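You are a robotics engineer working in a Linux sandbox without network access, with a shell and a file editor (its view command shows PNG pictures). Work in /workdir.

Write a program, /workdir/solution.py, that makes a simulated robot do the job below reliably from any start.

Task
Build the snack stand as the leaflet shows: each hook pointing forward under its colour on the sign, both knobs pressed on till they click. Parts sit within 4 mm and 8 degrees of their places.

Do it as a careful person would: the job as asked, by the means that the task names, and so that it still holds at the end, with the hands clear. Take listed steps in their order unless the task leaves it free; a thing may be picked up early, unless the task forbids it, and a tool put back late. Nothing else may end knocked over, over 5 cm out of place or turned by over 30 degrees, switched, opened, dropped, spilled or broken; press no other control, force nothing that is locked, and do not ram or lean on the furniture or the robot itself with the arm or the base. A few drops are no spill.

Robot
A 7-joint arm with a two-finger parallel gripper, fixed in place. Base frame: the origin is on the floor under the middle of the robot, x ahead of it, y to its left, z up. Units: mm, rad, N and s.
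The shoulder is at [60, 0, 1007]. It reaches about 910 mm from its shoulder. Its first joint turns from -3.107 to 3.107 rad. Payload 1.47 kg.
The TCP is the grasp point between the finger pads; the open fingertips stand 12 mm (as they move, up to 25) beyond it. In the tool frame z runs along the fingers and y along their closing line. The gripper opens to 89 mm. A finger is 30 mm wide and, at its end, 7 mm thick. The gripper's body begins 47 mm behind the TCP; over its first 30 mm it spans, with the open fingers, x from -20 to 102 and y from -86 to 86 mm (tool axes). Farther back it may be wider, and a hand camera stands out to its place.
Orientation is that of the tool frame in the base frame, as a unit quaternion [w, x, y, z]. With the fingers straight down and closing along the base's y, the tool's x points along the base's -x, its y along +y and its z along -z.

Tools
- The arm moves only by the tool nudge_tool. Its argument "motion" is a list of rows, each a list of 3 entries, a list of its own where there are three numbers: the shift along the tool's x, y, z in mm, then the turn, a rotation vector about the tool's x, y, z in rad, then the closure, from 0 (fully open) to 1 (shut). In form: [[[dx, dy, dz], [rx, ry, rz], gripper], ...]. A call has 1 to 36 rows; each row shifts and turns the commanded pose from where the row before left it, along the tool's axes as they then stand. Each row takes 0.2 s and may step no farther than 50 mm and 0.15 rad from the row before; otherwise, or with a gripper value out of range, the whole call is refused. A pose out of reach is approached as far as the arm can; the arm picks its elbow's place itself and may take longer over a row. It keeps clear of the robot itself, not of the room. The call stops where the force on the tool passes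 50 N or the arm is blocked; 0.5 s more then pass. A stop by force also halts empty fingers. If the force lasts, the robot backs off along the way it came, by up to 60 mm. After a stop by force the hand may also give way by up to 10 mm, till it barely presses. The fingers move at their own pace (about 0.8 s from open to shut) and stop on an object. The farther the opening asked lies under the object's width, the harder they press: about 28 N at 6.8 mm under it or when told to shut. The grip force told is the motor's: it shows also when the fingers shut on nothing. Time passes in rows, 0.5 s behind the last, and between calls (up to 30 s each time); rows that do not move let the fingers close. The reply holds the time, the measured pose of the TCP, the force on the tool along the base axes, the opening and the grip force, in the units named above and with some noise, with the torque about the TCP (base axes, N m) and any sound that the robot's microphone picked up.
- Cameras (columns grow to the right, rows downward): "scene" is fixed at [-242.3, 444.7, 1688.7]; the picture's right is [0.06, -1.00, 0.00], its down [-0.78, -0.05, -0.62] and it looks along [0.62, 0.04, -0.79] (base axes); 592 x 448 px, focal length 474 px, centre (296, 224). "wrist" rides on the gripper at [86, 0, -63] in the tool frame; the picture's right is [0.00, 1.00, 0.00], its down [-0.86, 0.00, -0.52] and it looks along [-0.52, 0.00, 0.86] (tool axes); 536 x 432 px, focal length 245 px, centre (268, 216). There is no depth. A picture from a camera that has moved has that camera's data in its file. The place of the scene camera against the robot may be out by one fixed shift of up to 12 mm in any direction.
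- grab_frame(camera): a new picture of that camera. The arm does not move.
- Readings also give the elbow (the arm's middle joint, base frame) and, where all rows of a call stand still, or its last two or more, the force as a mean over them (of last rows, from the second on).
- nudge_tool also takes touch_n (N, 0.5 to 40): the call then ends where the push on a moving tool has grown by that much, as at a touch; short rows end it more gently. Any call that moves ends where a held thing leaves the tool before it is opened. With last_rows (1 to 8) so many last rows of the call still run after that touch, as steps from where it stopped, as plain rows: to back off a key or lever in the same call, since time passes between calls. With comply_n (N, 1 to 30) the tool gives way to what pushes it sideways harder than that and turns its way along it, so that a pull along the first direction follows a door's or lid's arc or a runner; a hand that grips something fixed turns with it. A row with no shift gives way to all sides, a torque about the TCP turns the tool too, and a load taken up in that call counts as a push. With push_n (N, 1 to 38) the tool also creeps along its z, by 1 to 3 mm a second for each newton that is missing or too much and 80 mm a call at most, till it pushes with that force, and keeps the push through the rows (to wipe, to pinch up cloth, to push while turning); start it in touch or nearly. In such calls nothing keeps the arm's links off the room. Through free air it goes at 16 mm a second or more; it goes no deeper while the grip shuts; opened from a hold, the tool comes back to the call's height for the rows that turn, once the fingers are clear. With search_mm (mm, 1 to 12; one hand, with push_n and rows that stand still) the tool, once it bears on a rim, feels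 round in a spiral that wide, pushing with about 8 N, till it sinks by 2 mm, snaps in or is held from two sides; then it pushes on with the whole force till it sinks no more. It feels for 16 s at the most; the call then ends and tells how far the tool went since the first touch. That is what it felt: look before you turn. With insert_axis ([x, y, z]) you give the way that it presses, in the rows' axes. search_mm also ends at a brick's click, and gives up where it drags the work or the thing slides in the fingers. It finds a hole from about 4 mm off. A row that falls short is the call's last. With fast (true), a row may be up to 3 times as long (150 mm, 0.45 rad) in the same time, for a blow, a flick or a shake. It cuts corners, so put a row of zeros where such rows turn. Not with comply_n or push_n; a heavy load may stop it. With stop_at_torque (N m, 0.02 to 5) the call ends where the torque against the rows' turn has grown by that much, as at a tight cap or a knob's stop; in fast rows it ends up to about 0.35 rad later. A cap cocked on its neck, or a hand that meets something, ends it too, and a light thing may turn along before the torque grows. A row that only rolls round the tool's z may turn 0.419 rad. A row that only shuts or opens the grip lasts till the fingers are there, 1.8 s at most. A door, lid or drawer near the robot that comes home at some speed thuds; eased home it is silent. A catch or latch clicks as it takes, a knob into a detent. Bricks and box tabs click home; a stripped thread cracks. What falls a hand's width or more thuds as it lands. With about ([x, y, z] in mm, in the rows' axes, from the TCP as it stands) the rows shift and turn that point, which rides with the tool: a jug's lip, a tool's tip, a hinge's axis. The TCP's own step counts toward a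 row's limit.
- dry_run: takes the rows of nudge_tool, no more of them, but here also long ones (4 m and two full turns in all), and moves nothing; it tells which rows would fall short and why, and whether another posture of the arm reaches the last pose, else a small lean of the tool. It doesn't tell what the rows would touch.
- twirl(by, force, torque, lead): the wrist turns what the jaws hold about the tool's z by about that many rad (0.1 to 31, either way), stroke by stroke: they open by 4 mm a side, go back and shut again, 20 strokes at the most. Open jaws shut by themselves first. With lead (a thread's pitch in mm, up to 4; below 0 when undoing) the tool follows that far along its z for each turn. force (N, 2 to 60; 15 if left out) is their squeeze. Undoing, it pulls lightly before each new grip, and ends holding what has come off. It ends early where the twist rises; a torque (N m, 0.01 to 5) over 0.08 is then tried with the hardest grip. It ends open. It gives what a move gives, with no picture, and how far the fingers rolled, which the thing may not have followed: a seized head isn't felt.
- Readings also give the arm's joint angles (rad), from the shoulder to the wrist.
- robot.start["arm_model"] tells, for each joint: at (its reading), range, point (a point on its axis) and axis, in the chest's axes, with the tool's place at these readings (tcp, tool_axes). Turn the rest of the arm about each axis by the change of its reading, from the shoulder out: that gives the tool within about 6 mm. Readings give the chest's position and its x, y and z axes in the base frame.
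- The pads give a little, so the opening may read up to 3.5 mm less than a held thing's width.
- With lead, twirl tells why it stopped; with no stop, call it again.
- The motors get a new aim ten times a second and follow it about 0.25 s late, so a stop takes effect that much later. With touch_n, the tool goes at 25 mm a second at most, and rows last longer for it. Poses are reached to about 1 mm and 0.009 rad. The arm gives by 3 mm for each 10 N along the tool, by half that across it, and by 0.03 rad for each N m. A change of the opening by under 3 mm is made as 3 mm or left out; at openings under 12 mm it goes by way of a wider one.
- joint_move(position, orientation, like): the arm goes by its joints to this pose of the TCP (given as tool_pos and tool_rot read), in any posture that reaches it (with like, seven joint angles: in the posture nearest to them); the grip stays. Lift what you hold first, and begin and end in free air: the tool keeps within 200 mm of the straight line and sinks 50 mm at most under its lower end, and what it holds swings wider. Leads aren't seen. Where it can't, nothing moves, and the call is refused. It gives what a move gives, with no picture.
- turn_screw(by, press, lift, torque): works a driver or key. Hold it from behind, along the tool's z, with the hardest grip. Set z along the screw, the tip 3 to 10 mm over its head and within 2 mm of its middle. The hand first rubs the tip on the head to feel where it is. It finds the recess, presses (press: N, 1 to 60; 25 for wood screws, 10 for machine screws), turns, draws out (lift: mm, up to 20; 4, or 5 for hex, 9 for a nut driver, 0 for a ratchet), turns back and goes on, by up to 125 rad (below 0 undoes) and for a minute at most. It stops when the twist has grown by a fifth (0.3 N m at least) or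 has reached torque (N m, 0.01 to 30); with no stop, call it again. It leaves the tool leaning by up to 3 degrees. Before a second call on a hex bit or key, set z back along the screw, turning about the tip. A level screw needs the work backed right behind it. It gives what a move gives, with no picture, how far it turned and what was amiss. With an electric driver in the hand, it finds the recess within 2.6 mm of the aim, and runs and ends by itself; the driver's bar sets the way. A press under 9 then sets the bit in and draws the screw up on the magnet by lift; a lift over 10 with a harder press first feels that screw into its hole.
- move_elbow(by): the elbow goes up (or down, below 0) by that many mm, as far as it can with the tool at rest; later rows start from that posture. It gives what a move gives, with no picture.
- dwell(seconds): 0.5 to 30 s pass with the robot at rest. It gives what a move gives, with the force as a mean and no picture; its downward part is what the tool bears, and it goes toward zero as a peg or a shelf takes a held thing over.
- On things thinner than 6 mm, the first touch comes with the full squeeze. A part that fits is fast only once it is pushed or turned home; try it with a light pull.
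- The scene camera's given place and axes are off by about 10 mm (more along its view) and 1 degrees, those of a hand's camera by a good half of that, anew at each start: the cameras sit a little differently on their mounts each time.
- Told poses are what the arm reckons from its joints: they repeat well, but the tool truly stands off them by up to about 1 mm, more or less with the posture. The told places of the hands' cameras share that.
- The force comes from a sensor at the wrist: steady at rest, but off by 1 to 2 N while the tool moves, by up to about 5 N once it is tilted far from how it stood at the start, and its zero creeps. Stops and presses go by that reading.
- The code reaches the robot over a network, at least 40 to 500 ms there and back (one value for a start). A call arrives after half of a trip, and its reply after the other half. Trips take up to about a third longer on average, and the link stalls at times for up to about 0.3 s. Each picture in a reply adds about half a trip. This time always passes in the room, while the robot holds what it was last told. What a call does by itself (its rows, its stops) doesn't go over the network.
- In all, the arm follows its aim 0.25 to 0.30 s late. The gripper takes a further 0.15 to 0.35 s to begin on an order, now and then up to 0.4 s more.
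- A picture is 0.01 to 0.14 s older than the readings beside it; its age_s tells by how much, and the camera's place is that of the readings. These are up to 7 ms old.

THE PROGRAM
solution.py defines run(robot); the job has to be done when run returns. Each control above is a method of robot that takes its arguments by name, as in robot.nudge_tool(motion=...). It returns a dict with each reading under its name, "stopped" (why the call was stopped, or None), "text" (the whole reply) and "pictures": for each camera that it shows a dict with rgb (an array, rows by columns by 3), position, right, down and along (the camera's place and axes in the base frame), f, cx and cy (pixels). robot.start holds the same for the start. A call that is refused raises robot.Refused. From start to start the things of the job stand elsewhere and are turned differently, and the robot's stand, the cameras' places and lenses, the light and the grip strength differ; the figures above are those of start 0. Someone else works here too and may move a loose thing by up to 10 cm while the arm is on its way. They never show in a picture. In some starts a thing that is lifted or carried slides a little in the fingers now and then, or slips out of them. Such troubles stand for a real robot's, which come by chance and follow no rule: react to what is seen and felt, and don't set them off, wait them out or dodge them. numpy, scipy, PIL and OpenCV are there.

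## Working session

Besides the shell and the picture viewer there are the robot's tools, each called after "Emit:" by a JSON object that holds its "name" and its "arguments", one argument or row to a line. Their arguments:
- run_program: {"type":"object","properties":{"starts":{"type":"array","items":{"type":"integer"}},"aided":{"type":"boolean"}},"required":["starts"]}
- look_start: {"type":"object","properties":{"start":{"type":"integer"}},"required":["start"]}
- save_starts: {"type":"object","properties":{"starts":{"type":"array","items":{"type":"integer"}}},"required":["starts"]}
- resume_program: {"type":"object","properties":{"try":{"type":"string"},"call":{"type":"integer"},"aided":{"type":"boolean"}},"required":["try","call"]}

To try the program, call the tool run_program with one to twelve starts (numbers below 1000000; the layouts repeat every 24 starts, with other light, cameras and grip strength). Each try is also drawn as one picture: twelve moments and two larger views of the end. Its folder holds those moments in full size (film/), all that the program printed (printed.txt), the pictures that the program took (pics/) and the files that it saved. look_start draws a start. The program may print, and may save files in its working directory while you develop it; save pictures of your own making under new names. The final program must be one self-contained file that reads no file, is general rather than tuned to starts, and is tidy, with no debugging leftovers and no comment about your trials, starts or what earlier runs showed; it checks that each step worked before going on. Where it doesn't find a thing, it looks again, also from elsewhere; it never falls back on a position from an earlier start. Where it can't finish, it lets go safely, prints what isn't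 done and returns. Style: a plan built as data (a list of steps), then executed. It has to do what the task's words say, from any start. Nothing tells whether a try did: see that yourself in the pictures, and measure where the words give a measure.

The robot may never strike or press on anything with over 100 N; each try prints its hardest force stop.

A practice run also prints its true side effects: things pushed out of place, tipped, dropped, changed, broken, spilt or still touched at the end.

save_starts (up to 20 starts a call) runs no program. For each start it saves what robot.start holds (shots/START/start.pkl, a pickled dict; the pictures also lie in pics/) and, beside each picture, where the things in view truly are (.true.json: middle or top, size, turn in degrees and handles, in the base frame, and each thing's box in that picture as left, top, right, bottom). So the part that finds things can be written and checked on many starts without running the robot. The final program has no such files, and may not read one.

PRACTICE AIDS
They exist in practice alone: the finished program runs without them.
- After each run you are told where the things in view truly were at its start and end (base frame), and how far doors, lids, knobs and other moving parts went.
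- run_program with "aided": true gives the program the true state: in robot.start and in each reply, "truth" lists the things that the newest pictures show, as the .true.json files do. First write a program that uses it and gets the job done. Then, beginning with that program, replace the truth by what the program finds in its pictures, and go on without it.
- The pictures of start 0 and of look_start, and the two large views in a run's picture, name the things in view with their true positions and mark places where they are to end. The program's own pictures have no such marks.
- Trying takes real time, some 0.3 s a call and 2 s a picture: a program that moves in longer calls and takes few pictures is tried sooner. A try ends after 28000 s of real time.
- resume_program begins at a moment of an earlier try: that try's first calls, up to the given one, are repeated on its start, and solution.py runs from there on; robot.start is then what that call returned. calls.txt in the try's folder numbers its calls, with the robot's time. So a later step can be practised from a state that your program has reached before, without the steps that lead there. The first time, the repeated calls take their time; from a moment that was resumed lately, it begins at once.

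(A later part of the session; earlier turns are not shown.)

```bash
cd /workdir; grep -v "refit\|picture" runs/010_start2/trace.txt | cut -c1-230 | sed -n '45,260p'
```

```text
  #47 joint0  t=121.0 p=[374.4, -70.0, 1108.4] F=[0.0, 0.1, -0.1] M=[-0.03, -0.02, 0.01] o=88.8/0.1 q=[-0.3, -0.9, 0.0, 2.5, 0.2, 1.1, -0.4] ez=1231
===== install left post cpu 18
  #48 nudge11  t=124.8 p=[586.1, -285.9, 1032.6] F=[0.2, 0.1, -0.3] M=[-0.02, 0.02, 0.0] o=88.8/0.1 q=[-0.4, 0.4, -0.2, 1.3, 0.1, 1.4, -1.0] ez=1248
  #50 nudge20  t=129.8 p=[540.9, -342.1, 1031.9] F=[0.4, 0.2, -0.6] M=[-0.03, 0.07, -0.01] o=88.8/0.1 q=[-0.3, 0.4, -0.5, 1.3, 0.2, 1.4, 0.8] ez=1252
IDENT post True [230.0, 110.1, 0.2] [2, -2, 7] [0.52, 0.65] | est-true [-0.1, -0.6, -0.1] true [230.0, 110.0, 132.0] yaw -90.0 tilt 0
PICK post cost 0.0 (0, 0, 228) spot [0.0, 0.0, 8.0] tilt 0.00 -> 0.00 goal [-125.0, 100.0, 5.5] [0, 0, -1309]
  #52 nudge1  t=133.1 p=[541.1, -342.7, 1031.2] F=[0.6, -0.3, -0.6] M=[0.03, 0.08, 0.0] o=36.0/0.1 q=[-0.3, 0.4, -0.5, 1.3, 0.2, 1.4, 0.8] ez=1252
  #53 nudge28  t=139.5 p=[544.7, -299.4, 1027.8] F=[0.6, -0.2, -0.6] M=[0.02, 0.08, 0.0] o=36.0/0.0 q=[-0.4, 0.3, -0.1, 1.5, 0.0, 1.4, -1.4] ez=1268
  #55 nudge1  t=140.6 p=[545.5, -300.6, 1029.9] F=[0.6, 0.0, -0.4] M=[-0.01, 0.09, 0.0] o=36.0/0.0 q=[-0.4, 0.3, -0.1, 1.4, 0.0, 1.4, -1.4] ez=1268
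  #56 nudge12 {'touch_n': 4} t=143.7 p=[544.4, -299.8, 983.6] F=[0.5, 0.2, -0.4] M=[-0.04, 0.09, -0.01] o=36.0/0.0 q=[-0.4, 0.3, -0.1, 1.6, 0.0, 1.3, -1.4] ez=1267
  #57 nudge1  t=145.2 p=[544.5, -299.9, 983.6] F=[0.7, 0.0, -0.3] M=[-0.07, 0.04, 0.0] o=8.0/27.6 q=[-0.4, 0.3, -0.1, 1.6, 0.0, 1.2, -1.4] ez=1267
  #58 nudge10 {'touch_n': 12} t=147.8 p=[543.9, -299.5, 1030.2] F=[0.5, 0.2, -1.4] M=[-0.04, 0.08, 0.0] o=8.0/28.1 q=[-0.4, 0.3, -0.1, 1.4, 0.0, 1.4, -1.4] ez=1268
  #59 nudge15  t=151.6 p=[485.5, 55.2, 1039.4] F=[0.6, 0.2, -1.5] M=[-0.03, 0.09, 0.0] o=8.0/28.0 q=[-0.1, -0.2, 0.2, 2.0, 0.0, 1.3, -0.2] ez=1305
HELD post off 1.6 vs grip [ 0.52  0.07 -0.54] [ 3.31 -3.67 -0.03] 0.50/116 | est-true [-0.5, -0.2, -0.8] true [-126.0, 51.0, 188.0] yaw -121.0 tilt 0
  #61 nudge2  t=152.9 p=[535.3, 54.7, 1037.8] F=[0.4, 0.1, -1.5] M=[-0.02, 0.06, 0.0] o=8.0/28.4 q=[-0.1, -0.0, 0.2, 1.8, 0.0, 1.3, -0.1] ez=1300
HELD post off 1.0 vs grip [ 0.33  0.13 -0.45] [ 5.81 -1.98 -0.11] 0.48/116 | est-true [-0.7, -0.6, -0.3] true [-125.0, 101.0, 186.0] yaw -121.0 tilt 0
  #63 nudge3 {'touch_n': 4} t=154.4 p=[535.4, 54.6, 1027.8] F=[0.7, 0.2, -1.2] M=[-0.03, 0.08, 0.0] o=8.0/27.7 q=[-0.1, -0.0, 0.2, 1.9, 0.0, 1.3, -0.1] ez=1300
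  #64 nudge1 {'touch_n': 6} t=155.3 p=[535.2, 54.3, 1027.3] F=[0.5, 0.0, -1.4] M=[-0.01, 0.08, 0.0] o=8.0/27.9 q=[-0.1, 0.0, 0.2, 1.9, -0.0, 1.3, -0.1] ez=1300
  #65 nudge1 {'touch_n': 6} t=156.1 p=[534.9, 54.3, 1028.2] F=[0.6, 0.1, -1.3] M=[-0.03, 0.09, 0.0] o=8.0/27.6 q=[-0.1, -0.0, 0.2, 1.9, -0.0, 1.3, -0.1] ez=1300
  #66 nudge1 {'touch_n': 6} t=157.0 p=[535.0, 54.3, 1027.3] F=[0.5, -0.1, -1.4] M=[0.0, 0.09, -0.01] o=8.0/27.6 q=[-0.1, -0.0, 0.2, 1.9, -0.0, 1.3, -0.1] ez=1300
  #67 nudge1 {'touch_n': 6} t=157.9 p=[534.9, 54.0, 1026.6] F=[0.5, 0.0, -1.4] M=[-0.01, 0.08, -0.01] o=8.0/28.4 q=[-0.1, -0.0, 0.2, 1.9, 0.0, 1.3, -0.2] ez=1300
  #68 nudge1 {'touch_n': 6} t=158.8 p=[534.8, 54.0, 1027.2] F=[0.4, -0.2, -1.6] M=[0.01, 0.07, 0.0] o=8.0/28.3 q=[-0.1, -0.0, 0.2, 1.9, 0.0, 1.3, -0.2] ez=1300
  #69 nudge10 {'touch_n': 4} t=161.4 p=[534.7, 54.4, 1011.6] F=[0.5, 0.1, -1.3] M=[-0.02, 0.08, 0.0] o=8.0/28.0 q=[-0.1, -0.0, 0.2, 1.9, -0.0, 1.2, -0.2] ez=1300
  #70 nudge3 {'touch_n': 4} t=162.7 p=[534.6, 54.6, 997.5] F=[0.6, 0.2, -1.2] M=[-0.05, 0.08, 0.0] o=8.0/27.7 q=[-0.1, 0.0, 0.2, 1.9, -0.0, 1.2, -0.2] ez=1300
  #71 nudge9 {'touch_n': 4} t=165.0 p=[535.3, 54.3, 990.0] F=[0.5, 0.2, -0.2] M=[-0.02, 0.0, 0.0] o=8.0/27.8 q=[-0.1, 0.0, 0.2, 2.0, -0.0, 1.2, -0.2] ez=1299 stopped in row 9: TOUCH
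LOWERED left 0.7 of 38 [-126.6, 101.1, 6.2] [-3, 8, -1306]
  #72 nudge1  t=166.5 p=[534.9, 54.1, 990.0] F=[0.6, -0.1, -0.3] M=[0.01, 0.08, 0.0] o=36.0/0.1 q=[-0.1, 0.0, 0.2, 2.0, -0.0, 1.2, -0.1] ez=1299
  #73 nudge4  t=168.0 p=[534.5, 54.2, 1034.3] F=[0.6, 0.0, -0.6] M=[-0.01, 0.08, -0.01] o=36.0/0.0 q=[-0.1, -0.0, 0.2, 1.9, -0.0, 1.3, -0.1] ez=1300
  #74 nudge1  t=169.7 p=[534.5, 54.2, 1034.5] F=[0.5, 0.1, -0.6] M=[-0.03, 0.07, 0.0] o=88.8/0.1 q=[-0.1, -0.0, 0.2, 1.9, -0.0, 1.3, -0.1] ez=1300
  #75 nudge4  t=171.3 p=[448.5, 39.2, 1049.3] F=[0.2, 0.1, -0.5] M=[-0.02, 0.02, -0.01] o=88.8/0.0 q=[-0.1, -0.5, 0.1, 2.4, 0.1, 1.0, -0.1] ez=1285
  #77 nudge5  t=173.4 p=[576.0, 53.9, 1037.9] F=[0.6, 0.0, -0.4] M=[0.0, 0.09, -0.01] o=88.8/0.0 q=[-0.1, 0.1, 0.2, 1.7, -0.0, 1.3, 0.0] ez=1290
IDENT post True [-125.3, 99.0, 6.1] [-6, -1, -14] [0.43, 0.54] | est-true [-0.3, -0.3, -0.1] true [-125.0, 100.0, 138.0] yaw -120.0 tilt 0
  #79 nudge9  t=176.3 p=[375.1, -71.1, 1107.8] F=[0.3, 0.0, 0.0] M=[-0.02, 0.01, 0.01] o=88.8/0.1 q=[-0.2, -0.9, -0.1, 2.5, 0.1, 1.1, -0.3] ez=1231
  #80 joint0  t=177.3 p=[374.7, -70.0, 1108.3] F=[0.4, -0.1, -0.4] M=[0.0, 0.01, 0.02] o=88.8/0.2 q=[-0.3, -0.9, 0.0, 2.5, 0.2, 1.1, -0.4] ez=1232
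===== install right post cpu 20
  #81 nudge23  t=182.7 p=[516.6, -422.0, 1034.2] F=[0.7, -0.3, -0.1] M=[0.02, 0.1, 0.01] o=88.8/0.1 q=[-0.7, 0.6, -0.1, 1.1, 0.1, 1.5, 1.4] ez=1228
  #83 nudge31  t=189.9 p=[578.4, -364.1, 1033.7] F=[0.6, -0.1, -0.5] M=[0.01, 0.08, -0.01] o=88.8/0.1 q=[-0.8, 0.6, 0.4, 1.0, -0.2, 1.6, -1.3] ez=1212
IDENT post True [320.3, 109.1, 0.1] [-3, -3, -7] [0.51, 0.56] | est-true [0.1, -1.0, -0.2] true [320.0, 111.0, 132.0] yaw -90.0 tilt 0
PICK post cost 0.1 (0, 0, 228) spot [0.0, 0.0, 8.0] tilt 0.26 -> 0.26 goal [125.0, 100.0, 5.5] [0, 0, 1178]
  #85 nudge1  t=192.4 p=[578.4, -364.0, 1033.6] F=[0.4, 0.1, -0.6] M=[-0.03, 0.06, 0.0] o=35.5/0.1 q=[-0.8, 0.6, 0.4, 1.0, -0.2, 1.6, -1.3] ez=1212
  #86 nudge20  t=197.2 p=[533.7, -381.8, 1026.7] F=[0.5, 0.5, -0.6] M=[-0.1, 0.05, -0.02] o=35.5/0.2 q=[-0.8, 0.2, 0.1, 1.6, -0.0, 1.0, 0.0] ez=1279
  #88 nudge1  t=198.3 p=[533.8, -382.2, 1027.4] F=[0.5, 0.1, -0.4] M=[-0.04, 0.05, -0.01] o=35.5/0.1 q=[-0.8, 0.2, 0.1, 1.6, -0.0, 1.0, 0.0] ez=1279
  #89 nudge12 {'touch_n': 4} t=201.4 p=[544.0, -389.5, 983.0] F=[0.1, 0.3, -0.2] M=[-0.07, -0.01, 0.0] o=35.5/0.0 q=[-0.8, 0.3, 0.2, 1.7, -0.1, 0.9, 0.0] ez=1269
  #90 nudge1  t=202.8 p=[544.1, -389.4, 983.1] F=[0.3, 0.4, -0.2] M=[-0.05, 0.02, -0.01] o=8.0/28.0 q=[-0.8, 0.3, 0.2, 1.7, -0.1, 0.9, 0.0] ez=1269
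  #91 nudge9 {'touch_n': 12} t=205.3 p=[543.5, -389.7, 1027.7] F=[0.3, 0.3, -1.2] M=[-0.06, 0.02, -0.02] o=8.0/28.1 q=[-0.8, 0.3, 0.2, 1.6, -0.1, 1.0, 0.0] ez=1272
  #92 nudge7  t=207.6 p=[483.2, -194.4, 1037.0] F=[0.4, 0.6, -1.5] M=[-0.12, 0.03, -0.02] o=8.0/27.9 q=[-0.7, -0.3, 0.3, 2.2, 0.1, 1.0, -0.1] ez=1303
HELD post off 1.7 vs grip [ 0.05 -0.41 -1.14] [-1.48  3.37 -0.44] 0.35/108 | est-true [-0.4, -0.6, -0.0] true [125.0, 50.0, 186.0] yaw -75.0 tilt 0
  #94 nudge2  t=209.0 p=[533.8, -194.5, 1036.8] F=[0.3, 0.2, -1.1] M=[-0.05, 0.0, 0.0] o=8.0/27.5 q=[-0.7, -0.1, 0.3, 2.0, 0.0, 0.9, -0.0] ez=1303
HELD post off 0.8 vs grip [ 0.56 -0.13 -1.5 ] [ 0.05  1.3  -0.11] 0.41/92 | est-true [-0.1, -0.6, -0.1] true [125.0, 101.0, 186.0] yaw -74.0 tilt 0
  #96 nudge3 {'touch_n': 4} t=210.4 p=[532.4, -195.1, 1025.7] F=[0.4, 0.5, -1.3] M=[-0.08, 0.02, -0.01] o=8.0/27.3 q=[-0.7, -0.1, 0.3, 2.0, 0.0, 0.9, -0.0] ez=1303
  #97 nudge10 {'touch_n': 4} t=213.1 p=[533.0, -195.0, 1011.2] F=[0.3, 0.3, -1.2] M=[-0.05, 0.05, -0.01] o=8.0/27.9 q=[-0.7, -0.1, 0.3, 2.1, 0.0, 0.9, -0.0] ez=1303
  #98 nudge4 {'touch_n': 4} t=214.6 p=[532.3, -194.3, 995.8] F=[0.2, 0.5, -1.4] M=[-0.1, 0.02, -0.01] o=8.0/27.7 q=[-0.7, -0.1, 0.3, 2.1, 0.0, 0.8, -0.0] ez=1303
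  #99 nudge8 {'touch_n': 4} t=216.7 p=[533.0, -194.9, 989.3] F=[0.6, 0.3, 0.1] M=[-0.1, 0.01, -0.01] o=8.0/27.8 q=[-0.7, -0.1, 0.3, 2.1, 0.0, 0.8, -0.0] ez=1302 stopped in row 8: TOUCH
LOWERED left 1.2 of 38 [125.7, 100.5, 6.7] [1, -4, 1181]
  #100 nudge1  t=218.0 p=[532.3, -194.1, 989.3] F=[0.2, 0.5, -0.1] M=[-0.09, 0.02, -0.02] o=36.0/0.0 q=[-0.7, -0.1, 0.3, 2.1, 0.0, 0.8, -0.0] ez=1303
  #101 nudge4  t=219.5 p=[521.7, -190.2, 1032.7] F=[0.5, 0.3, -0.4] M=[-0.05, 0.04, 0.0] o=36.0/0.0 q=[-0.7, -0.1, 0.3, 2.1, 0.0, 0.9, -0.0] ez=1304
  #102 nudge1  t=221.1 p=[521.8, -190.2, 1032.5] F=[0.4, 0.2, -0.6] M=[-0.05, 0.03, -0.01] o=88.8/0.2 q=[-0.7, -0.1, 0.3, 2.1, 0.0, 0.9, -0.0] ez=1304
  #103 nudge3  t=222.5 p=[451.9, -166.8, 1050.1] F=[0.3, 0.2, -0.4] M=[-0.03, 0.01, 0.01] o=88.8/0.1 q=[-0.7, -0.4, 0.2, 2.3, 0.1, 1.0, -0.1] ez=1295
  #105 nudge5  t=224.5 p=[571.5, -216.3, 1037.7] F=[0.5, 0.3, -0.5] M=[-0.05, 0.06, 0.0] o=88.8/0.1 q=[-0.6, 0.3, 0.3, 1.5, -0.1, 1.4, 0.0] ez=1275
IDENT post True [125.5, 100.1, 5.4] [1, -6, -35] [0.45, 0.41] | est-true [-0.2, -0.4, -0.9] true [125.0, 100.0, 138.0] yaw -74.0 tilt 0
  #107 nudge9  t=227.7 p=[375.5, -70.5, 1109.2] F=[0.3, 0.3, -0.4] M=[-0.05, -0.01, -0.01] o=88.8/0.1 q=[-0.3, -0.9, 0.0, 2.5, 0.2, 1.1, -0.4] ez=1232
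  #108 joint0  t=228.6 p=[375.0, -70.5, 1108.4] F=[0.3, 0.5, -0.4] M=[-0.08, -0.02, -0.01] o=88.8/0.0 q=[-0.3, -0.9, 0.0, 2.5, 0.2, 1.1, -0.3] ez=1232
===== install rail cpu 21
  #109 nudge15  t=232.6 p=[325.8, 308.0, 913.2] F=[0.5, 0.3, -0.3] M=[-0.04, 0.06, -0.01] o=88.8/0.0 q=[0.2, -0.2, 0.7, 2.4, 0.1, 0.9, -0.6] ez=1303
  #111 nudge21  t=237.8 p=[341.3, 236.0, 913.5] F=[0.3, 0.3, -0.6] M=[-0.05, 0.05, 0.0] o=88.8/0.1 q=[-0.1, -0.4, 0.8, 2.5, 0.3, 1.0, 1.1] ez=1291
IDENT rail True [-338.1, -125.9, -0.4] [18, -192, -3054] [0.64, 0.52] | est-true [-0.3, -1.5, -1.2] true [-338.0, -123.0, 12.0] yaw 94.0 tilt 0
PICK rail cost 1.2 (0, 0, 6) spot [0.0, 0.0, 16.0] tilt 0.13 -> 0.00 goal [0.0, 100.0, 187.5] [3142, 0, 0]
  #113 nudge1  t=240.2 p=[341.5, 236.2, 913.6] F=[0.5, 0.2, -0.6] M=[-0.04, 0.08, 0.0] o=20.0/0.0 q=[-0.1, -0.4, 0.8, 2.5, 0.3, 1.0, 1.1] ez=1291
  #114 nudge24  t=245.7 p=[319.0, 268.4, 824.0] F=[0.7, 0.2, -0.6] M=[-0.04, 0.13, -0.02] o=20.0/0.1 q=[0.1, -0.0, 0.6, 2.5, 0.1, 0.8, -1.0] ez=1300
  #116 nudge1  t=246.9 p=[319.2, 268.0, 824.1] F=[0.5, 0.1, -0.7] M=[-0.02, 0.08, -0.01] o=20.0/0.0 q=[0.1, -0.0, 0.6, 2.5, 0.1, 0.8, -1.0] ez=1300
  #117 nudge12 {'touch_n': 4} t=249.9 p=[313.8, 267.1, 778.9] F=[0.3, 0.3, -0.5] M=[-0.05, 0.05, -0.01] o=20.0/0.1 q=[0.1, 0.1, 0.6, 2.5, 0.0, 0.6, -0.9] ez=1292
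  #118 nudge1  t=251.4 p=[313.7, 267.1, 779.3] F=[0.7, -0.8, 2.5] M=[-0.04, 0.04, -0.08] o=8.0/28.1 q=[0.1, 0.1, 0.6, 2.5, 0.0, 0.6, -0.9] ez=1292
  #119 nudge3 {'touch_n': 12} t=252.7 p=[313.3, 267.4, 792.7] F=[0.5, 0.0, -2.1] M=[-0.01, 0.09, -0.01] o=8.0/28.0 q=[0.1, 0.1, 0.6, 2.5, 0.1, 0.6, -0.9] ez=1296
  #120 nudge36  t=260.7 p=[486.6, -69.4, 1063.7] F=[0.6, 0.2, -2.4] M=[-0.04, 0.08, 0.0] o=8.0/28.1 q=[-0.7, -0.2, 0.5, 1.9, 0.1, 1.4, 1.3] ez=1303
HELD rail off 4.0 vs grip [ 0.36 -0.47  2.64] [-8.31 -3.88  4.19] 0.47/79 | est-true [-0.5, -0.8, -4.9] true [-0.0, 52.0, 297.0] yaw -90.0 tilt 0
  #122 nudge5  t=262.9 p=[535.7, -70.3, 1066.4] F=[0.7, 0.2, -2.2] M=[-0.03, 0.09, -0.01] o=8.0/27.6 q=[-0.7, 0.0, 0.6, 1.8, -0.0, 1.4, 1.4] ez=1300
HELD rail off 2.6 vs grip [ 0.7  -0.46  3.46] [-9.86  8.64  3.37] 0.44/86 | est-true [-0.1, -0.7, -6.0] true [1.0, 101.0, 300.0] yaw -90.0 tilt 0
MISPLACED [[-0.7, -0.4], [-0.7, 0.1]]
  #124 nudge3 {'touch_n': 4} t=264.4 p=[535.5, -69.3, 1057.6] F=[0.5, 0.3, -2.0] M=[-0.05, 0.06, -0.01] o=8.0/27.8 q=[-0.7, -0.0, 0.6, 1.8, 0.0, 1.3, 1.4] ez=1300
  #125 nudge1 {'touch_n': 6} t=265.2 p=[535.4, -69.1, 1057.1] F=[0.6, -0.1, -2.0] M=[0.0, 0.08, -0.01] o=8.0/27.8 q=[-0.7, 0.0, 0.6, 1.8, 0.0, 1.4, 1.4] ez=1300
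  #126 nudge1 {'touch_n': 6} t=266.1 p=[535.2, -69.2, 1057.1] F=[0.2, 0.1, -1.9] M=[-0.03, 0.03, -0.01] o=8.0/28.0 q=[-0.7, -0.0, 0.6, 1.8, 0.0, 1.4, 1.4] ez=1300
  #127 nudge1 {'touch_n': 6} t=267.0 p=[535.4, -69.1, 1056.5] F=[0.4, 0.0, -2.1] M=[-0.01, 0.05, -0.01] o=8.0/28.0 q=[-0.7, 0.0, 0.6, 1.8, 0.0, 1.4, 1.4] ez=1300
  #128 nudge1 {'touch_n': 6} t=267.9 p=[534.2, -69.5, 1057.0] F=[0.5, -0.1, -2.6] M=[0.0, 0.05, -0.02] o=8.0/28.1 q=[-0.7, -0.0, 0.6, 1.8, 0.0, 1.3, 1.4] ez=1301
  #129 nudge1 {'touch_n': 6} t=268.7 p=[535.1, -68.7, 1056.6] F=[0.3, 0.2, -2.0] M=[-0.03, 0.04, -0.01] o=8.0/27.6 q=[-0.7, -0.0, 0.6, 1.8, 0.0, 1.4, 1.4] ez=1300
  #130 nudge10 {'touch_n': 4} t=271.4 p=[535.7, -68.7, 1042.1] F=[0.3, 0.1, -2.1] M=[-0.02, 0.03, -0.01] o=8.0/27.5 q=[-0.7, 0.0, 0.6, 1.8, 0.0, 1.3, 1.4] ez=1300
  #131 nudge17 {'touch_n': 4} t=275.4 p=[536.0, -68.1, 956.9] F=[0.5, 0.1, -2.4] M=[-0.03, 0.07, -0.01] o=8.0/27.5 q=[-0.7, 0.1, 0.6, 2.0, -0.0, 1.1, 1.4] ez=1297
  #132 nudge8 {'touch_n': 4} t=277.7 p=[536.0, -68.2, 945.5] F=[0.2, -0.2, -0.8] M=[-0.19, 0.07, -0.02] o=8.0/27.6 q=[-0.7, 0.1, 0.6, 2.0, -0.0, 1.0, 1.5] ez=1297
LOWERED left -3.6 of 108 [-1.5, 100.9, 183.9] [3139, -3, 9]
  #133 nudge1  t=279.2 p=[535.7, -68.2, 944.4] F=[0.2, 0.0, -0.8] M=[-0.01, 0.01, 0.0] o=36.5/0.0 q=[-0.7, 0.1, 0.5, 2.0, -0.0, 1.0, 1.4] ez=1297
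  #134 nudge4  t=280.9 p=[535.1, -68.1, 990.0] F=[0.5, 0.4, -1.2] M=[-0.05, 0.06, -0.01] o=36.5/0.1 q=[-0.7, 0.0, 0.5, 2.0, 0.0, 1.2, 1.4] ez=1299
  #135 nudge1  t=282.5 p=[535.1, -68.1, 990.0] F=[0.3, -0.1, -1.1] M=[0.01, 0.03, -0.01] o=88.5/0.0 q=[-0.7, 0.0, 0.5, 2.0, 0.0, 1.2, 1.4] ez=1299
  #136 nudge15  t=286.4 p=[578.0, -81.7, 1079.9] F=[0.3, 0.0, -0.9] M=[0.0, 0.04, 0.0] o=88.5/0.1 q=[-0.7, 0.2, 0.7, 1.5, -0.1, 1.5, 0.1] ez=1286
  #138 nudge7  t=289.4 p=[402.5, -56.8, 1057.8] F=[0.3, 0.5, -1.1] M=[-0.08, -0.07, -0.03] o=88.5/0.0 q=[-0.3, -0.9, 0.1, 2.7, 0.2, 0.7, -0.2] ez=1220
IDENT rail True [-1.3, 100.5, 165.4] [4, 0, 2] [0.4, 0.53] | est-true [-1.2, -0.8, -1.4] true [-0.0, 101.0, 178.0] yaw -90.0 tilt 0
  #140 nudge3  t=291.1 p=[375.0, -70.9, 1108.3] F=[0.3, 0.4, -1.1] M=[-0.06, -0.06, -0.02] o=88.5/0.0 q=[-0.3, -0.9, -0.0, 2.5, 0.1, 1.1, -0.3] ez=1232
  #141 joint0  t=292.0 p=[374.4, -70.1, 1108.7] F=[0.3, 0.4, -1.1] M=[-0.06, -0.06, -0.02] o=88.5/0.1 q=[-0.3, -0.9, -0.0, 2.5, 0.1, 1.1, -0.3] ez=1232
===== install left hook cpu 23
  #142 nudge11  t=295.1 p=[390.8, -284.2, 879.5] F=[0.5, 0.2, -0.9] M=[-0.06, 0.02, -0.01] o=88.5/0.1 q=[-0.3, -0.1, -0.4, 2.5, 0.2, 0.5, -0.8] ez=1304
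  #144 nudge11  t=298.4 p=[409.7, -293.3, 881.3] F=[0.3, 0.1, -1.0] M=[-0.02, 0.03, -0.01] o=88.5/0.0 q=[-0.3, 0.1, -0.4, 2.2, 0.0, 0.8, 0.4] ez=1296
IDENT hook True [209.9, 19.3, 44.9] [17, -15, 5] [0.54, 0.45] | est-true [0.5, -0.1, -0.7] true [210.0, -26.0, 30.0] yaw -90.0 tilt 3
  #146 nudge10  t=301.7 p=[389.8, -359.2, 880.2] F=[0.4, 0.2, -1.2] M=[-0.03, -0.02, -0.02] o=88.5/0.1 q=[-0.5, 0.0, -0.4, 2.3, 0.4, 0.5, -0.8] ez=1298
  #148 nudge21  t=306.9 p=[398.9, -365.8, 881.2] F=[0.3, 0.3, -0.8] M=[-0.04, 0.04, -0.01] o=88.5/0.0 q=[-0.3, 0.2, -0.6, 2.1, 0.2, 0.9, 1.4] ez=1282
IDENT hook True [289.9, 19.6, 44.5] [24, -13, 9] [0.55, 0.58] | est-true [0.5, 0.3, -1.4] true [290.0, -26.0, 30.0] yaw -90.0 tilt 3
  #150 nudge25  t=313.1 p=[363.6, -450.2, 903.3] F=[0.5, 0.2, -1.2] M=[-0.02, 0.07, -0.02] o=88.5/0.0 q=[-0.7, 0.3, -0.3, 1.8, 0.1, 1.0, -1.2] ez=1270
  #152 nudge10  t=316.2 p=[413.2, -453.9, 880.6] F=[0.3, 0.3, -0.8] M=[-0.05, 0.02, 0.0] o=88.5/0.0 q=[-0.6, 0.5, -0.4, 1.7, 0.2, 1.0, -0.1] ez=1247
IDENT hook True [370.0, 19.1, 45.8] [46, -19, 2] [0.6, 0.38] | est-true [0.5, 0.0, -1.0] true [370.0, -25.0, 30.0] yaw -90.0 tilt 3
< truncated lines 108-111 >
...e1  t=321.4 p=[452.0, -439.6, 847.4] F=[0.0, 0.2, -1.0] M=[-0.03, -0.01, -0.01] o=46.8/0.0 q=[-0.4, 0.5, -0.5, 1.7, 0.3, 0.9, 0.5] ez=1234
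  #158 nudge12 {'touch_n': 4} t=324.4 p=[453.5, -440.4, 802.4] F=[0.3, 0.4, -1.0] M=[-0.07, 0.02, -0.02] o=46.8/0.1 q=[-0.5, 0.6, -0.5, 1.8, 0.4, 0.8, 0.5] ez=1218
  #159 nudge1  t=325.9 p=[454.3, -440.7, 803.2] F=[-0.1, 0.1, -0.8] M=[-0.05, 0.03, -0.02] o=19.2/27.7 q=[-0.5, 0.6, -0.5, 1.7, 0.4, 0.8, 0.5] ez=1217
  #160 nudge7 {'touch_n': 12} t=328.0 p=[454.0, -440.6, 835.8] F=[0.3, 0.4, -1.4] M=[-0.06, 0.03, -0.01] o=19.2/27.9 q=[-0.4, 0.6, -0.5, 1.7, 0.4, 0.9, 0.5] ez=1229
  #161 nudge19  t=332.5 p=[486.7, 7.7, 986.8] F=[0.7, 0.3, -0.9] M=[-0.06, 0.09, -0.01] o=19.2/27.6 q=[0.1, -0.2, -0.1, 2.1, -0.0, 1.1, 1.6] ez=1305
HELD hook off 4.4 vs grip [-2.33 -0.07  1.84] [-6.62 25.57  9.34] 0.41/187 | est-true [-1.2, 0.2, -2.8] true [-79.0, 5.0, 216.0] yaw -90.0 tilt 3
  #163 nudge4  t=334.5 p=[536.6, 5.3, 989.5] F=[0.3, 0.4, -1.4] M=[-0.06, 0.03, -0.01] o=19.2/27.9 q=[0.1, 0.0, -0.1, 2.0, 0.0, 1.2, 1.6] ez=1300
HELD hook off 0.6 vs grip [-2.53 -0.13  1.97] [-10.72  30.85   8.58] 0.42/189 | est-true [-1.1, -0.7, -2.7] true [-77.0, 56.0, 219.0] yaw -90.0 tilt 3
MISPLACED [[-1.6, 0.1]]
  #165 nudge3 {'touch_n': 4} t=336.0 p=[536.0, 7.2, 980.1] F=[0.4, 0.3, -1.3] M=[-0.05, 0.04, -0.01] o=19.2/27.9 q=[0.1, 0.0, -0.1, 2.0, 0.0, 1.1, 1.5] ez=1300
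  #166 nudge11 {'touch_n': 4} t=338.9 p=[535.6, 7.0, 963.6] F=[0.5, 0.2, -1.2] M=[-0.02, 0.05, 0.0] o=19.2/27.5 q=[0.1, 0.0, -0.1, 2.0, 0.0, 1.1, 1.5] ez=1299
  #167 nudge7 {'touch_n': 4} t=341.0 p=[535.7, 7.3, 957.8] F=[0.2, 0.0, -0.7] M=[-0.02, 0.02, 0.0] o=19.2/27.8 q=[0.1, 0.0, -0.1, 2.0, 0.0, 1.1, 1.5] ez=1299 stopped in row 7: TOUCH
LOWERED left -0.3 of 22 [-80.2, 100.1, 199.2] [5, -2, 4]
  #168 nudge1  t=342.5 p=[535.6, 7.6, 957.8] F=[0.2, 0.2, -1.1] M=[-0.02, 0.03, 0.0] o=47.2/0.1 q=[0.1, 0.0, -0.1, 2.0, 0.0, 1.1, 1.5] ez=1299
  #169 nudge4  t=343.9 p=[535.2, 6.0, 1003.0] F=[0.3, 0.4, -1.2] M=[-0.05, 0.02, -0.01] o=47.2/0.1 q=[0.1, -0.0, -0.1, 2.0, 0.0, 1.2, 1.5] ez=1300
  #170 nudge1  t=346.2 p=[535.1, 6.0, 1002.6] F=[0.2, 0.3, -1.1] M=[-0.04, 0.02, -0.01] o=88.8/0.0 q=[0.1, -0.0, -0.1, 2.0, 0.0, 1.2, 1.5] ez=1300
  #171 nudge21  t=351.3 p=[470.5, 2.4, 1033.3] F=[0.0, 0.6, -1.1] M=[-0.09, -0.05, -0.02] o=88.8/0.2 q=[0.3, -0.5, -0.3, 2.4, -0.2, 0.9, 0.1] ez=1291
  #173 nudge16  t=355.7 p=[486.1, -4.7, 1035.4] F=[0.3, 0.1, -1.2] M=[-0.01, 0.04, -0.01] o=88.8/0.1 q=[0.1, -0.2, -0.1, 2.0, -0.0, 1.3, 1.5] ez=1305
IDENT hook True [-79.5, 100.8, 199.5] [8, -62, 4] [0.59, 0.59] | est-true [0.8, 0.4, -0.5] true [-79.0, 55.0, 185.0] yaw -90.0 tilt 1
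  #175 nudge16  t=360.0 p=[375.2, -70.3, 1108.4] F=[0.5, 0.2, -1.2] M=[-0.03, -0.04, -0.01] o=88.8/0.1 q=[0.3, -1.0, -0.4, 2.5, -0.3, 1.2, 0.1] ez=1212
  #176 joint0  t=361.6 p=[374.8, -70.4, 1107.5] F=[0.2, 0.5, -1.0] M=[-0.07, -0.06, -0.02] o=88.8/0.1 q=[-0.3, -0.9, 0.0, 2.5, 0.2, 1.1, -0.4] ez=1232
===== install middle hook cpu 27
  #177 nudge11  t=364.7 p=[389.0, -282.4, 880.4] F=[0.2, 0.3, -1.1] M=[-0.06, -0.03, -0.02] o=88.8/0.1 q=[-0.4, -0.1, -0.4, 2.5, 0.2, 0.5, -0.8] ez=1304
  #179 nudge11  t=367.9 p=[409.5, -293.6, 880.0] F=[0.2, 0.3, -1.4] M=[-0.05, 0.03, -0.01] o=88.8/0.1 q=[-0.4, 0.1, -0.3, 2.2, 0.0, 0.8, 0.5] ez=1296
IDENT hook True [210.3, 19.3, 45.9] [35, -13, 1] [0.58, 0.42] | est-true [0.6, 0.1, -0.5] true [210.0, -26.0, 30.0] yaw -90.0 tilt 3
PICK hook cost 0.9 (0, 0, -4) spot [0.0, 0.0, 12.0] tilt 0.04 -> 0.00 goal [0.0, 100.0, 199.5] [0, 0, 0]
  #181 nudge1  t=370.1 p=[409.3, -293.5, 880.3] F=[0.3, 0.2, -1.1] M=[-0.03, 0.03, -0.01] o=47.5/0.1 q=[-0.4, 0.1, -0.3, 2.2, 0.0, 0.8, 0.5] ez=1296
  #182 nudge4  t=371.7 p=[452.8, -279.4, 847.6] F=[0.4, 0.2, -1.1] M=[-0.02, 0.03, -0.01] o=47.5/0.2 q=[-0.3, 0.2, -0.3, 2.2, 0.1, 0.7, 0.9] ez=1285
  #184 nudge1  t=372.8 p=[453.2, -280.2, 847.7] F=[0.3, 0.1, -1.1] M=[-0.02, 0.02, -0.01] o=47.5/0.1 q=[-0.3, 0.2, -0.3, 2.2, 0.1, 0.7, 0.9] ez=1285
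  #185 nudge12 {'touch_n': 4} t=375.9 p=[454.3, -280.2, 802.6] F=[0.5, 0.0, -0.9] M=[0.0, 0.05, -0.01] o=47.2/0.0 q=[-0.3, 0.3, -0.3, 2.2, 0.2, 0.6, 0.8] ez=1273
  #186 nudge1  t=378.1 p=[454.4, -280.3, 802.8] F=[0.5, 0.1, -1.1] M=[-0.02, 0.04, -0.01] o=19.2/27.6 q=[-0.3, 0.3, -0.3, 2.2, 0.2, 0.6, 0.8] ez=1273
  #187 nudge7 {'touch_n': 12} t=380.2 p=[454.7, -280.8, 834.6] F=[0.0, 0.5, -1.2] M=[-0.08, -0.01, -0.01] o=19.2/28.0 q=[-0.3, 0.2, -0.3, 2.2, 0.1, 0.7, 0.9] ez=1282
  #188 nudge13  t=383.5 p=[486.2, -70.9, 988.9] F=[0.2, 0.2, -1.1] M=[-0.02, 0.02, -0.02] o=19.2/28.0 q=[-0.1, -0.1, -0.1, 2.1, -0.0, 1.2, 1.4] ez=1304
HELD hook off 4.0 vs grip [-1.76 -0.3   1.12] [-13.85  33.32   6.63] 0.40/191 | est-true [-0.8, -0.5, -2.0] true [-0.0, 6.0, 219.0] yaw -90.0 tilt 2
  #190 nudge2  t=384.9 p=[535.9, -72.7, 990.5] F=[0.3, -0.1, -1.2] M=[0.01, 0.02, -0.01] o=19.2/27.8 q=[-0.1, 0.0, -0.1, 2.0, 0.0, 1.2, 1.4] ez=1299
HELD hook off 1.2 vs grip [-2.37 -0.14  1.61] [-7.86 38.22  9.88] 0.40/191 | est-true [-1.4, -0.2, -3.4] true [1.0, 55.0, 220.0] yaw -90.0 tilt 3
MISPLACED [[-1.4, 0.5]]
  #192 nudge3 {'touch_n': 4} t=386.6 p=[536.0, -71.8, 980.0] F=[0.5, 0.0, -1.2] M=[0.01, 0.06, 0.0] o=19.2/27.5 q=[-0.1, 0.0, -0.1, 2.0, 0.0, 1.1, 1.4] ez=1299
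  #193 nudge10 {'touch_n': 4} t=389.2 p=[536.1, -71.8, 964.5] F=[0.3, 0.0, -1.1] M=[0.01, 0.03, 0.0] o=19.2/27.8 q=[-0.1, 0.0, -0.1, 2.0, 0.0, 1.1, 1.4] ez=1298
  #194 nudge7 {'touch_n': 4} t=391.4 p=[536.8, -71.6, 957.2] F=[0.3, -0.2, -0.6] M=[0.01, 0.04, 0.0] o=19.2/28.1 q=[-0.1, 0.0, -0.1, 2.0, 0.0, 1.1, 1.4] ez=1297 stopped in row 7: TOUCH
LOWERED left -1.2 of 22 [-1.3, 101.2, 198.3] [6, -4, 0]
  #195 nudge1  t=392.9 p=[536.1, -72.6, 957.2] F=[0.4, 0.1, -1.2] M=[0.0, 0.04, -0.02] o=47.2/0.2 q=[-0.1, 0.1, -0.1, 2.0, 0.1, 1.1, 1.4] ez=1297
  #196 nudge4  t=394.3 p=[536.0, -73.9, 1002.0] F=[0.2, 0.0, -1.1] M=[0.01, 0.01, -0.01] o=47.2/0.1 q=[-0.1, 0.0, -0.1, 1.9, 0.0, 1.2, 1.4] ez=1299
  #197 nudge1  t=396.4 p=[536.2, -74.0, 1002.2] F=[0.1, 0.1, -1.0] M=[0.01, 0.01, -0.01] o=88.5/0.2 q=[-0.1, 0.0, -0.1, 1.9, 0.0, 1.2, 1.4] ez=1299
  #198 nudge10  t=399.2 p=[449.8, -46.2, 1057.9] F=[0.4, 0.2, -1.1] M=[-0.02, 0.04, -0.02] o=88.5/0.0 q=[-0.0, -0.3, -0.1, 2.1, -0.0, 1.3, 0.6] ez=1302
  #200 nudge20  t=404.3 p=[497.2, -60.9, 1036.2] F=[0.5, 0.4, -1.0] M=[-0.05, 0.07, -0.01] o=88.5/0.1 q=[0.1, -0.1, -0.3, 2.0, -0.0, 1.3, -1.4] ez=1304
IDENT hook True [0.9, 100.5, 199.1] [16, -3, 5] [0.66, 0.53] | est-true [0.3, 0.2, -1.4] true [1.0, 55.0, 185.0] yaw -90.0 tilt 1
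  #202 nudge15  t=408.4 p=[375.3, -71.0, 1108.0] F=[0.4, 0.4, -1.0] M=[-0.05, -0.04, -0.02] o=88.5/0.0 q=[-0.2, -0.9, -0.1, 2.5, 0.0, 1.1, -0.3] ez=1231
  #203 joint0  t=409.4 p=[374.6, -70.1, 1108.2] F=[0.3, 0.2, -1.1] M=[-0.03, -0.06, -0.01] o=88.5/0.1 q=[-0.3, -0.9, 0.0, 2.5, 0.2, 1.1, -0.4] ez=1232
===== install right hook cpu 28
  #204 nudge12  t=413.5 p=[362.6, -350.2, 900.4] F=[0.4, 0.2, -1.0] M=[-0.03, 0.05, -0.01] o=88.5/0.0 q=[-0.5, 0.1, -0.3, 2.2, 0.0, 0.9, -0.6] ez=1296
  #206 nudge20  t=418.6 p=[398.5, -364.6, 879.1] F=[0.2, 0.3, -1.0] M=[-0.04, 0.02, -0.01] o=88.5/0.0 q=[-0.4, 0.2, -0.4, 2.1, 0.1, 0.9, 1.4] ez=1283
IDENT hook True [290.0, 19.3, 45.0] [28, -14, 7] [0.59, 0.59] | est-true [0.6, -0.0, -1.0] true [290.0, -26.0, 30.0] yaw -90.0 tilt 3
PICK hook cost 0.9 (0, 0, -4) spot [0.0, 0.0, 12.0] tilt 0.03 -> 0.00 goal [78.0, 100.0, 199.5] [0, 0, 0]
  #208 nudge1  t=421.2 p=[398.0, -365.1, 879.2] F=[0.2, 0.1, -1.3] M=[0.0, 0.01, -0.01] o=47.5/0.1 q=[-0.4, 0.2, -0.4, 2.1, 0.1, 0.9, 1.4] ez=1283
  #209 nudge8  t=423.5 p=[453.0, -360.5, 845.9] F=[0.4, 0.4, -1.1] M=[-0.06, 0.04, -0.02] o=47.5/0.0 q=[-0.5, 0.4, -0.3, 2.0, 0.2, 0.8, 0.7] ez=1265
  #211 nudge1  t=424.6 p=[452.9, -360.3, 846.1] F=[0.3, 0.3, -1.1] M=[-0.04, 0.03, -0.01] o=47.5/0.1 q=[-0.5, 0.4, -0.3, 2.0, 0.2, 0.8, 0.7] ez=1265
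  #212 nudge12 {'touch_n': 4} t=427.7 p=[453.6, -361.2, 802.5] F=[0.4, 0.2, -1.2] M=[-0.02, 0.04, -0.01] o=47.5/0.1 q=[-0.5, 0.4, -0.2, 2.0, 0.2, 0.7, 0.7] ez=1252
  #213 nudge1  t=429.7 p=[454.0, -360.5, 802.4] F=[1.3, 0.0, -1.0] M=[-0.01, 0.03, -0.03] o=18.8/27.7 q=[-0.5, 0.4, -0.3, 2.0, 0.2, 0.7, 0.7] ez=1252
  #214 nudge7 {'touch_n': 12} t=431.8 p=[453.9, -360.9, 836.6] F=[0.5, 0.2, -1.4] M=[-0.02, 0.06, -0.02] o=18.8/27.7 q=[-0.5, 0.4, -0.3, 2.0, 0.1, 0.8, 0.7] ez=1263
  #215 nudge12  t=435.0 p=[486.1, -148.4, 987.8] F=[0.6, 0.0, -1.4] M=[0.02, 0.07, -0.02] o=18.8/27.8 q=[-0.2, -0.1, -0.1, 2.1, -0.0, 1.2, 1.2] ez=1303
HELD hook off 5.6 vs grip [-3.26 -0.69  1.18] [-13.32  35.06 -15.53] 0.47/215 | est-true [-0.7, 0.2, -1.3] true [77.0, 5.0, 217.0] yaw -90.0 tilt 1
  #217 nudge2  t=436.4 p=[535.6, -152.0, 989.4] F=[0.5, 0.1, -1.4] M=[0.0, 0.05, -0.01] o=18.8/27.9 q=[-0.2, 0.1, -0.1, 1.9, 0.0, 1.2, 1.2] ez=1295
HELD hook off 4.4 vs grip [-3.29  2.16  1.02] [ 5.48 44.41  5.36] 0.34/153 | est-true [-1.7, -2.4, -1.4] true [79.0, 55.0, 217.0] yaw -91.0 tilt 3
  #219 nudge1  t=437.5 p=[537.2, -152.4, 990.0] F=[0.6, 0.1, -1.4] M=[0.01, 0.07, -0.02] o=18.8/27.7 q=[-0.2, 0.1, -0.1, 1.8, 0.1, 1.2, 1.2] ez=1293
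HELD hook off 2.8 vs grip [-2.34  0.14  0.35] [ 1.22 37.2   2.13] 0.48/140 | est-true [-0.2, -0.8, -0.9] true [80.0, 57.0, 219.0] yaw -90.0 tilt 4
MISPLACED [[-1.0, 0.7]]
  #221 nudge3 {'touch_n': 4} t=439.1 p=[536.2, -149.9, 978.5] F=[0.7, 0.2, -1.0] M=[-0.02, 0.08, -0.02] o=18.8/28.0 q=[-0.2, 0.1, -0.1, 1.9, 0.0, 1.2, 1.2] ez=1293
  #222 nudge10 {'touch_n': 4} t=441.8 p=[536.1, -149.7, 962.2] F=[0.2, 0.1, -1.2] M=[0.01, 0.02, -0.01] o=18.8/27.2 q=[-0.2, 0.1, -0.1, 1.9, 0.1, 1.1, 1.2] ez=1292
  #223 nudge7 {'touch_n': 4} t=443.9 p=[536.3, -150.9, 956.5] F=[0.3, 0.3, -0.6] M=[-0.03, 0.04, -0.01] o=18.8/27.5 q=[-0.2, 0.1, -0.1, 1.9, 0.1, 1.1, 1.2] ez=1292 stopped in row 7: TOUCH
LOWERED left -0.4 of 22 [78.1, 101.0, 199.1] [0, 1, 4]
  #224 nudge1  t=445.4 p=[535.5, -150.3, 956.7] F=[0.4, 0.0, -1.2] M=[0.02, 0.04, -0.01] o=47.2/0.2 q=[-0.2, 0.1, -0.1, 1.9, 0.1, 1.1, 1.2] ez=1292
  #225 nudge4  t=446.8 p=[535.6, -151.9, 1001.6] F=[0.5, 0.3, -1.2] M=[-0.02, 0.06, -0.01] o=47.2/0.0 q=[-0.2, 0.1, -0.1, 1.8, 0.0, 1.2, 1.2] ez=1294
  #226 nudge1  t=448.9 p=[535.7, -151.9, 1001.5] F=[0.3, 0.2, -1.4] M=[0.0, 0.02, -0.01] o=88.8/0.1 q=[-0.2, 0.1, -0.1, 1.8, 0.0, 1.2, 1.2] ez=1294
  #227 nudge8  t=451.3 p=[493.9, -159.9, 1035.4] F=[0.5, 0.1, -1.0] M=[0.0, 0.06, -0.01] o=88.8/0.1 q=[-0.2, -0.1, -0.1, 1.9, -0.0, 1.3, 0.5] ez=1302
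  #229 nudge21  t=456.6 p=[513.2, -109.5, 1089.8] F=[0.3, 0.2, -1.2] M=[-0.01, 0.04, -0.01] o=88.8/0.1 q=[-0.1, -0.0, -0.1, 1.7, -0.0, 1.5, -1.4] ez=1302
IDENT hook True [78.3, 99.8, 198.5] [51, 15, -6] [0.41, 0.52] | est-true [-0.1, -0.0, -2.5] true [78.0, 55.0, 184.0] yaw -90.0 tilt 3
  #231 nudge13  t=460.2 p=[375.6, -70.7, 1107.9] F=[0.2, 0.2, -1.1] M=[-0.03, -0.06, -0.01] o=88.8/0.0 q=[-0.3, -0.9, 0.0, 2.5, 0.2, 1.1, -0.4] ez=1233
  #232 joint0  t=461.1 p=[374.8, -70.9, 1108.2] F=[0.3, 0.5, -1.1] M=[-0.05, -0.06, -0.02] o=88.8/0.0 q=[-0.3, -0.9, 0.0, 2.5, 0.2, 1.1, -0.4] ez=1232
===== install sign cpu 30
  #233 nudge16  t=465.3 p=[502.3, 269.1, 939.8] F=[0.3, 0.3, -1.1] M=[-0.03, 0.03, -0.01] o=88.8/0.0 q=[0.1, 0.2, 0.5, 1.9, -0.1, 1.1, -0.9] ez=1284
  #235 nudge26  t=471.6 p=[513.2, 184.1, 940.3] F=[0.4, 0.3, -1.2] M=[-0.03, 0.05, -0.01] o=88.8/0.1 q=[0.2, 0.1, 0.2, 2.0, -0.0, 1.0, 1.4] ez=1294
IDENT sign True [-295.1, 59.5, -0.5] [-5, -2, 1] [0.71, 0.7] | est-true [-0.0, -0.4, -1.3] true [-295.0, 60.0, 36.0] yaw -90.0 tilt 0
PICK sign cost -0.1 (-39, 0, 50) spot [0.0, 0.0, 8.0] tilt 0.00 -> 0.00 goal [0.0, 100.0, 187.5] [0, 0, 0]
  #237 nudge1  t=474.2 p=[513.1, 184.1, 939.9] F=[0.7, 0.2, -1.1] M=[-0.02, 0.08, -0.01] o=32.8/0.0 q=[0.2, 0.1, 0.2, 2.0, -0.0, 1.0, 1.4] ez=1294
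  #238 nudge26  t=480.1 p=[495.8, 264.4, 851.7] F=[0.7, 0.3, -1.1] M=[-0.04, 0.1, -0.01] o=32.8/0.1 q=[0.0, 0.3, 0.5, 2.0, -0.2, 0.8, -0.9] ez=1271
  #240 nudge1  t=481.2 p=[496.5, 263.3, 850.9] F=[0.6, 0.4, -1.1] M=[-0.04, 0.08, -0.01] o=32.8/0.2 q=[0.0, 0.3, 0.5, 2.0, -0.2, 0.8, -0.9] ez=1271
  #241 nudge12 {'touch_n': 4} t=484.3 p=[496.5, 262.8, 804.8] F=[0.6, 0.3, -1.3] M=[-0.03, 0.07, -0.01] o=32.8/0.0 q=[0.1, 0.4, 0.5, 2.1, -0.3, 0.7, -0.8] ez=1257
  #242 nudge1  t=486.0 p=[496.1, 262.9, 804.8] F=[-0.6, 0.3, -1.1] M=[-0.18, 0.11, 0.01] o=4.0/26.0 q=[0.1, 0.4, 0.5, 2.1, -0.3, 0.7, -0.8] ez=1257 heard: thud
  #243 nudge6 {'touch_n': 12} t=487.8 p=[496.5, 263.3, 830.7] F=[0.3, 0.2, -2.0] M=[0.01, 0.03, -0.01] o=4.0/26.1 q=[0.1, 0.4, 0.5, 2.1, -0.2, 0.8, -0.9] ez=1265
  #244 nudge18  t=492.2 p=[487.0, -32.5, 1089.4] F=[0.6, 0.7, -1.9] M=[-0.07, 0.09, 0.0] o=4.0/26.2 q=[-0.3, -0.2, 0.2, 1.9, 0.0, 1.4, -1.7] ez=1305
HELD sign off 2.8 vs grip [ 0.6  -0.27  0.15] [ 8.88  6.55 -1.19] 0.66/142 | est-true [-1.0, -0.8, -2.9] true [1.0, 52.0, 321.0] yaw -90.0 tilt 0
  #246 nudge2  t=493.7 p=[536.1, -32.8, 1089.1] F=[0.4, 0.6, -2.2] M=[-0.05, 0.04, -0.01] o=4.0/26.4 q=[-0.3, -0.0, 0.2, 1.7, 0.0, 1.4, -1.6] ez=1301
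HELD sign off 0.4 vs grip [ 0.62 -0.2   0.3 ] [ 9.95  7.47 -2.17] 0.59/142 | est-true [-0.8, -0.1, -2.4] true [1.0, 101.0, 320.0] yaw -90.0 tilt 1
MISPLACED [[-0.9, 0.7], [-0.9, 0.0]]
  #248 nudge3 {'touch_n': 4} t=495.2 p=[535.7, -31.8, 1080.4] F=[0.7, 0.6, -1.7] M=[-0.05, 0.08, -0.01] o=4.0/26.0 q=[-0.3, -0.0, 0.2, 1.7, -0.0, 1.4, -1.6] ez=1301
  #249 nudge11 {'touch_n': 4} t=498.1 p=[535.8, -31.8, 1063.6] F=[0.8, 0.6, -2.2] M=[-0.05, 0.09, -0.02] o=4.0/25.8 q=[-0.3, -0.0, 0.2, 1.8, -0.0, 1.4, -1.6] ez=1301
  #250 nudge13 {'touch_n': 4} t=501.4 p=[536.7, -31.8, 1002.3] F=[0.5, 0.4, -1.9] M=[-0.03, 0.08, 0.0] o=4.0/26.2 q=[-0.2, -0.0, 0.2, 1.9, -0.0, 1.2, -1.6] ez=1300
  #251 nudge9 {'touch_n': 4} t=504.1 p=[536.8, -31.9, 992.8] F=[0.4, 0.6, -0.7] M=[0.08, 0.09, 0.0] o=4.0/25.4 q=[-0.2, 0.0, 0.2, 2.0, -0.0, 1.2, -1.6] ez=1300 stopped in row 9: TOUCH
LOWERED left -1.4 of 86 [-1.0, 101.4, 186.1] [-2, 3, -3]
  #252 nudge1  t=505.5 p=[536.8, -31.9, 992.8] F=[0.5, 0.7, -1.3] M=[-0.1, 0.05, -0.01] o=32.8/0.1 q=[-0.2, 0.0, 0.2, 2.0, -0.0, 1.2, -1.6] ez=1300
  #253 nudge4  t=507.0 p=[536.2, -32.1, 1038.0] F=[0.5, 0.6, -1.3] M=[-0.07, 0.05, -0.02] o=32.8/0.1 q=[-0.2, -0.0, 0.2, 1.9, 0.0, 1.3, -1.6] ez=1301
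  #254 nudge1  t=508.7 p=[536.3, -32.1, 1037.9] F=[0.4, 0.5, -1.4] M=[-0.07, 0.04, -0.01] o=88.8/0.1 q=[-0.2, -0.0, 0.2, 1.9, 0.0, 1.3, -1.6] ez=1301
  #255 nudge18  t=513.1 p=[577.6, -82.1, 1128.3] F=[0.5, 0.4, -1.5] M=[-0.04, 0.06, -0.01] o=88.8/0.1 q=[-0.2, 0.2, 0.1, 1.3, -0.0, 1.6, -0.0] ez=1284
  #257 nudge6  t=515.4 p=[401.8, -56.0, 1106.3] F=[0.3, 0.2, -1.5] M=[-0.05, -0.12, -0.01] o=88.8/0.0 q=[-0.2, -0.9, 0.0, 2.6, 0.1, 0.9, -0.1] ez=1223
IDENT sign True [-0.4, 101.4, 187.4] [-3, 0, 1] [0.51, 0.51] | est-true [-0.2, 0.2, -1.3] true [-0.0, 101.0, 224.0] yaw -90.0 tilt 0
  #259 nudge3  t=517.0 p=[375.0, -70.8, 1107.2] F=[0.6, 0.6, -1.5] M=[-0.08, -0.04, -0.04] o=88.8/0.1 q=[-0.2, -0.9, -0.1, 2.5, 0.0, 1.1, -0.3] ez=1231
```

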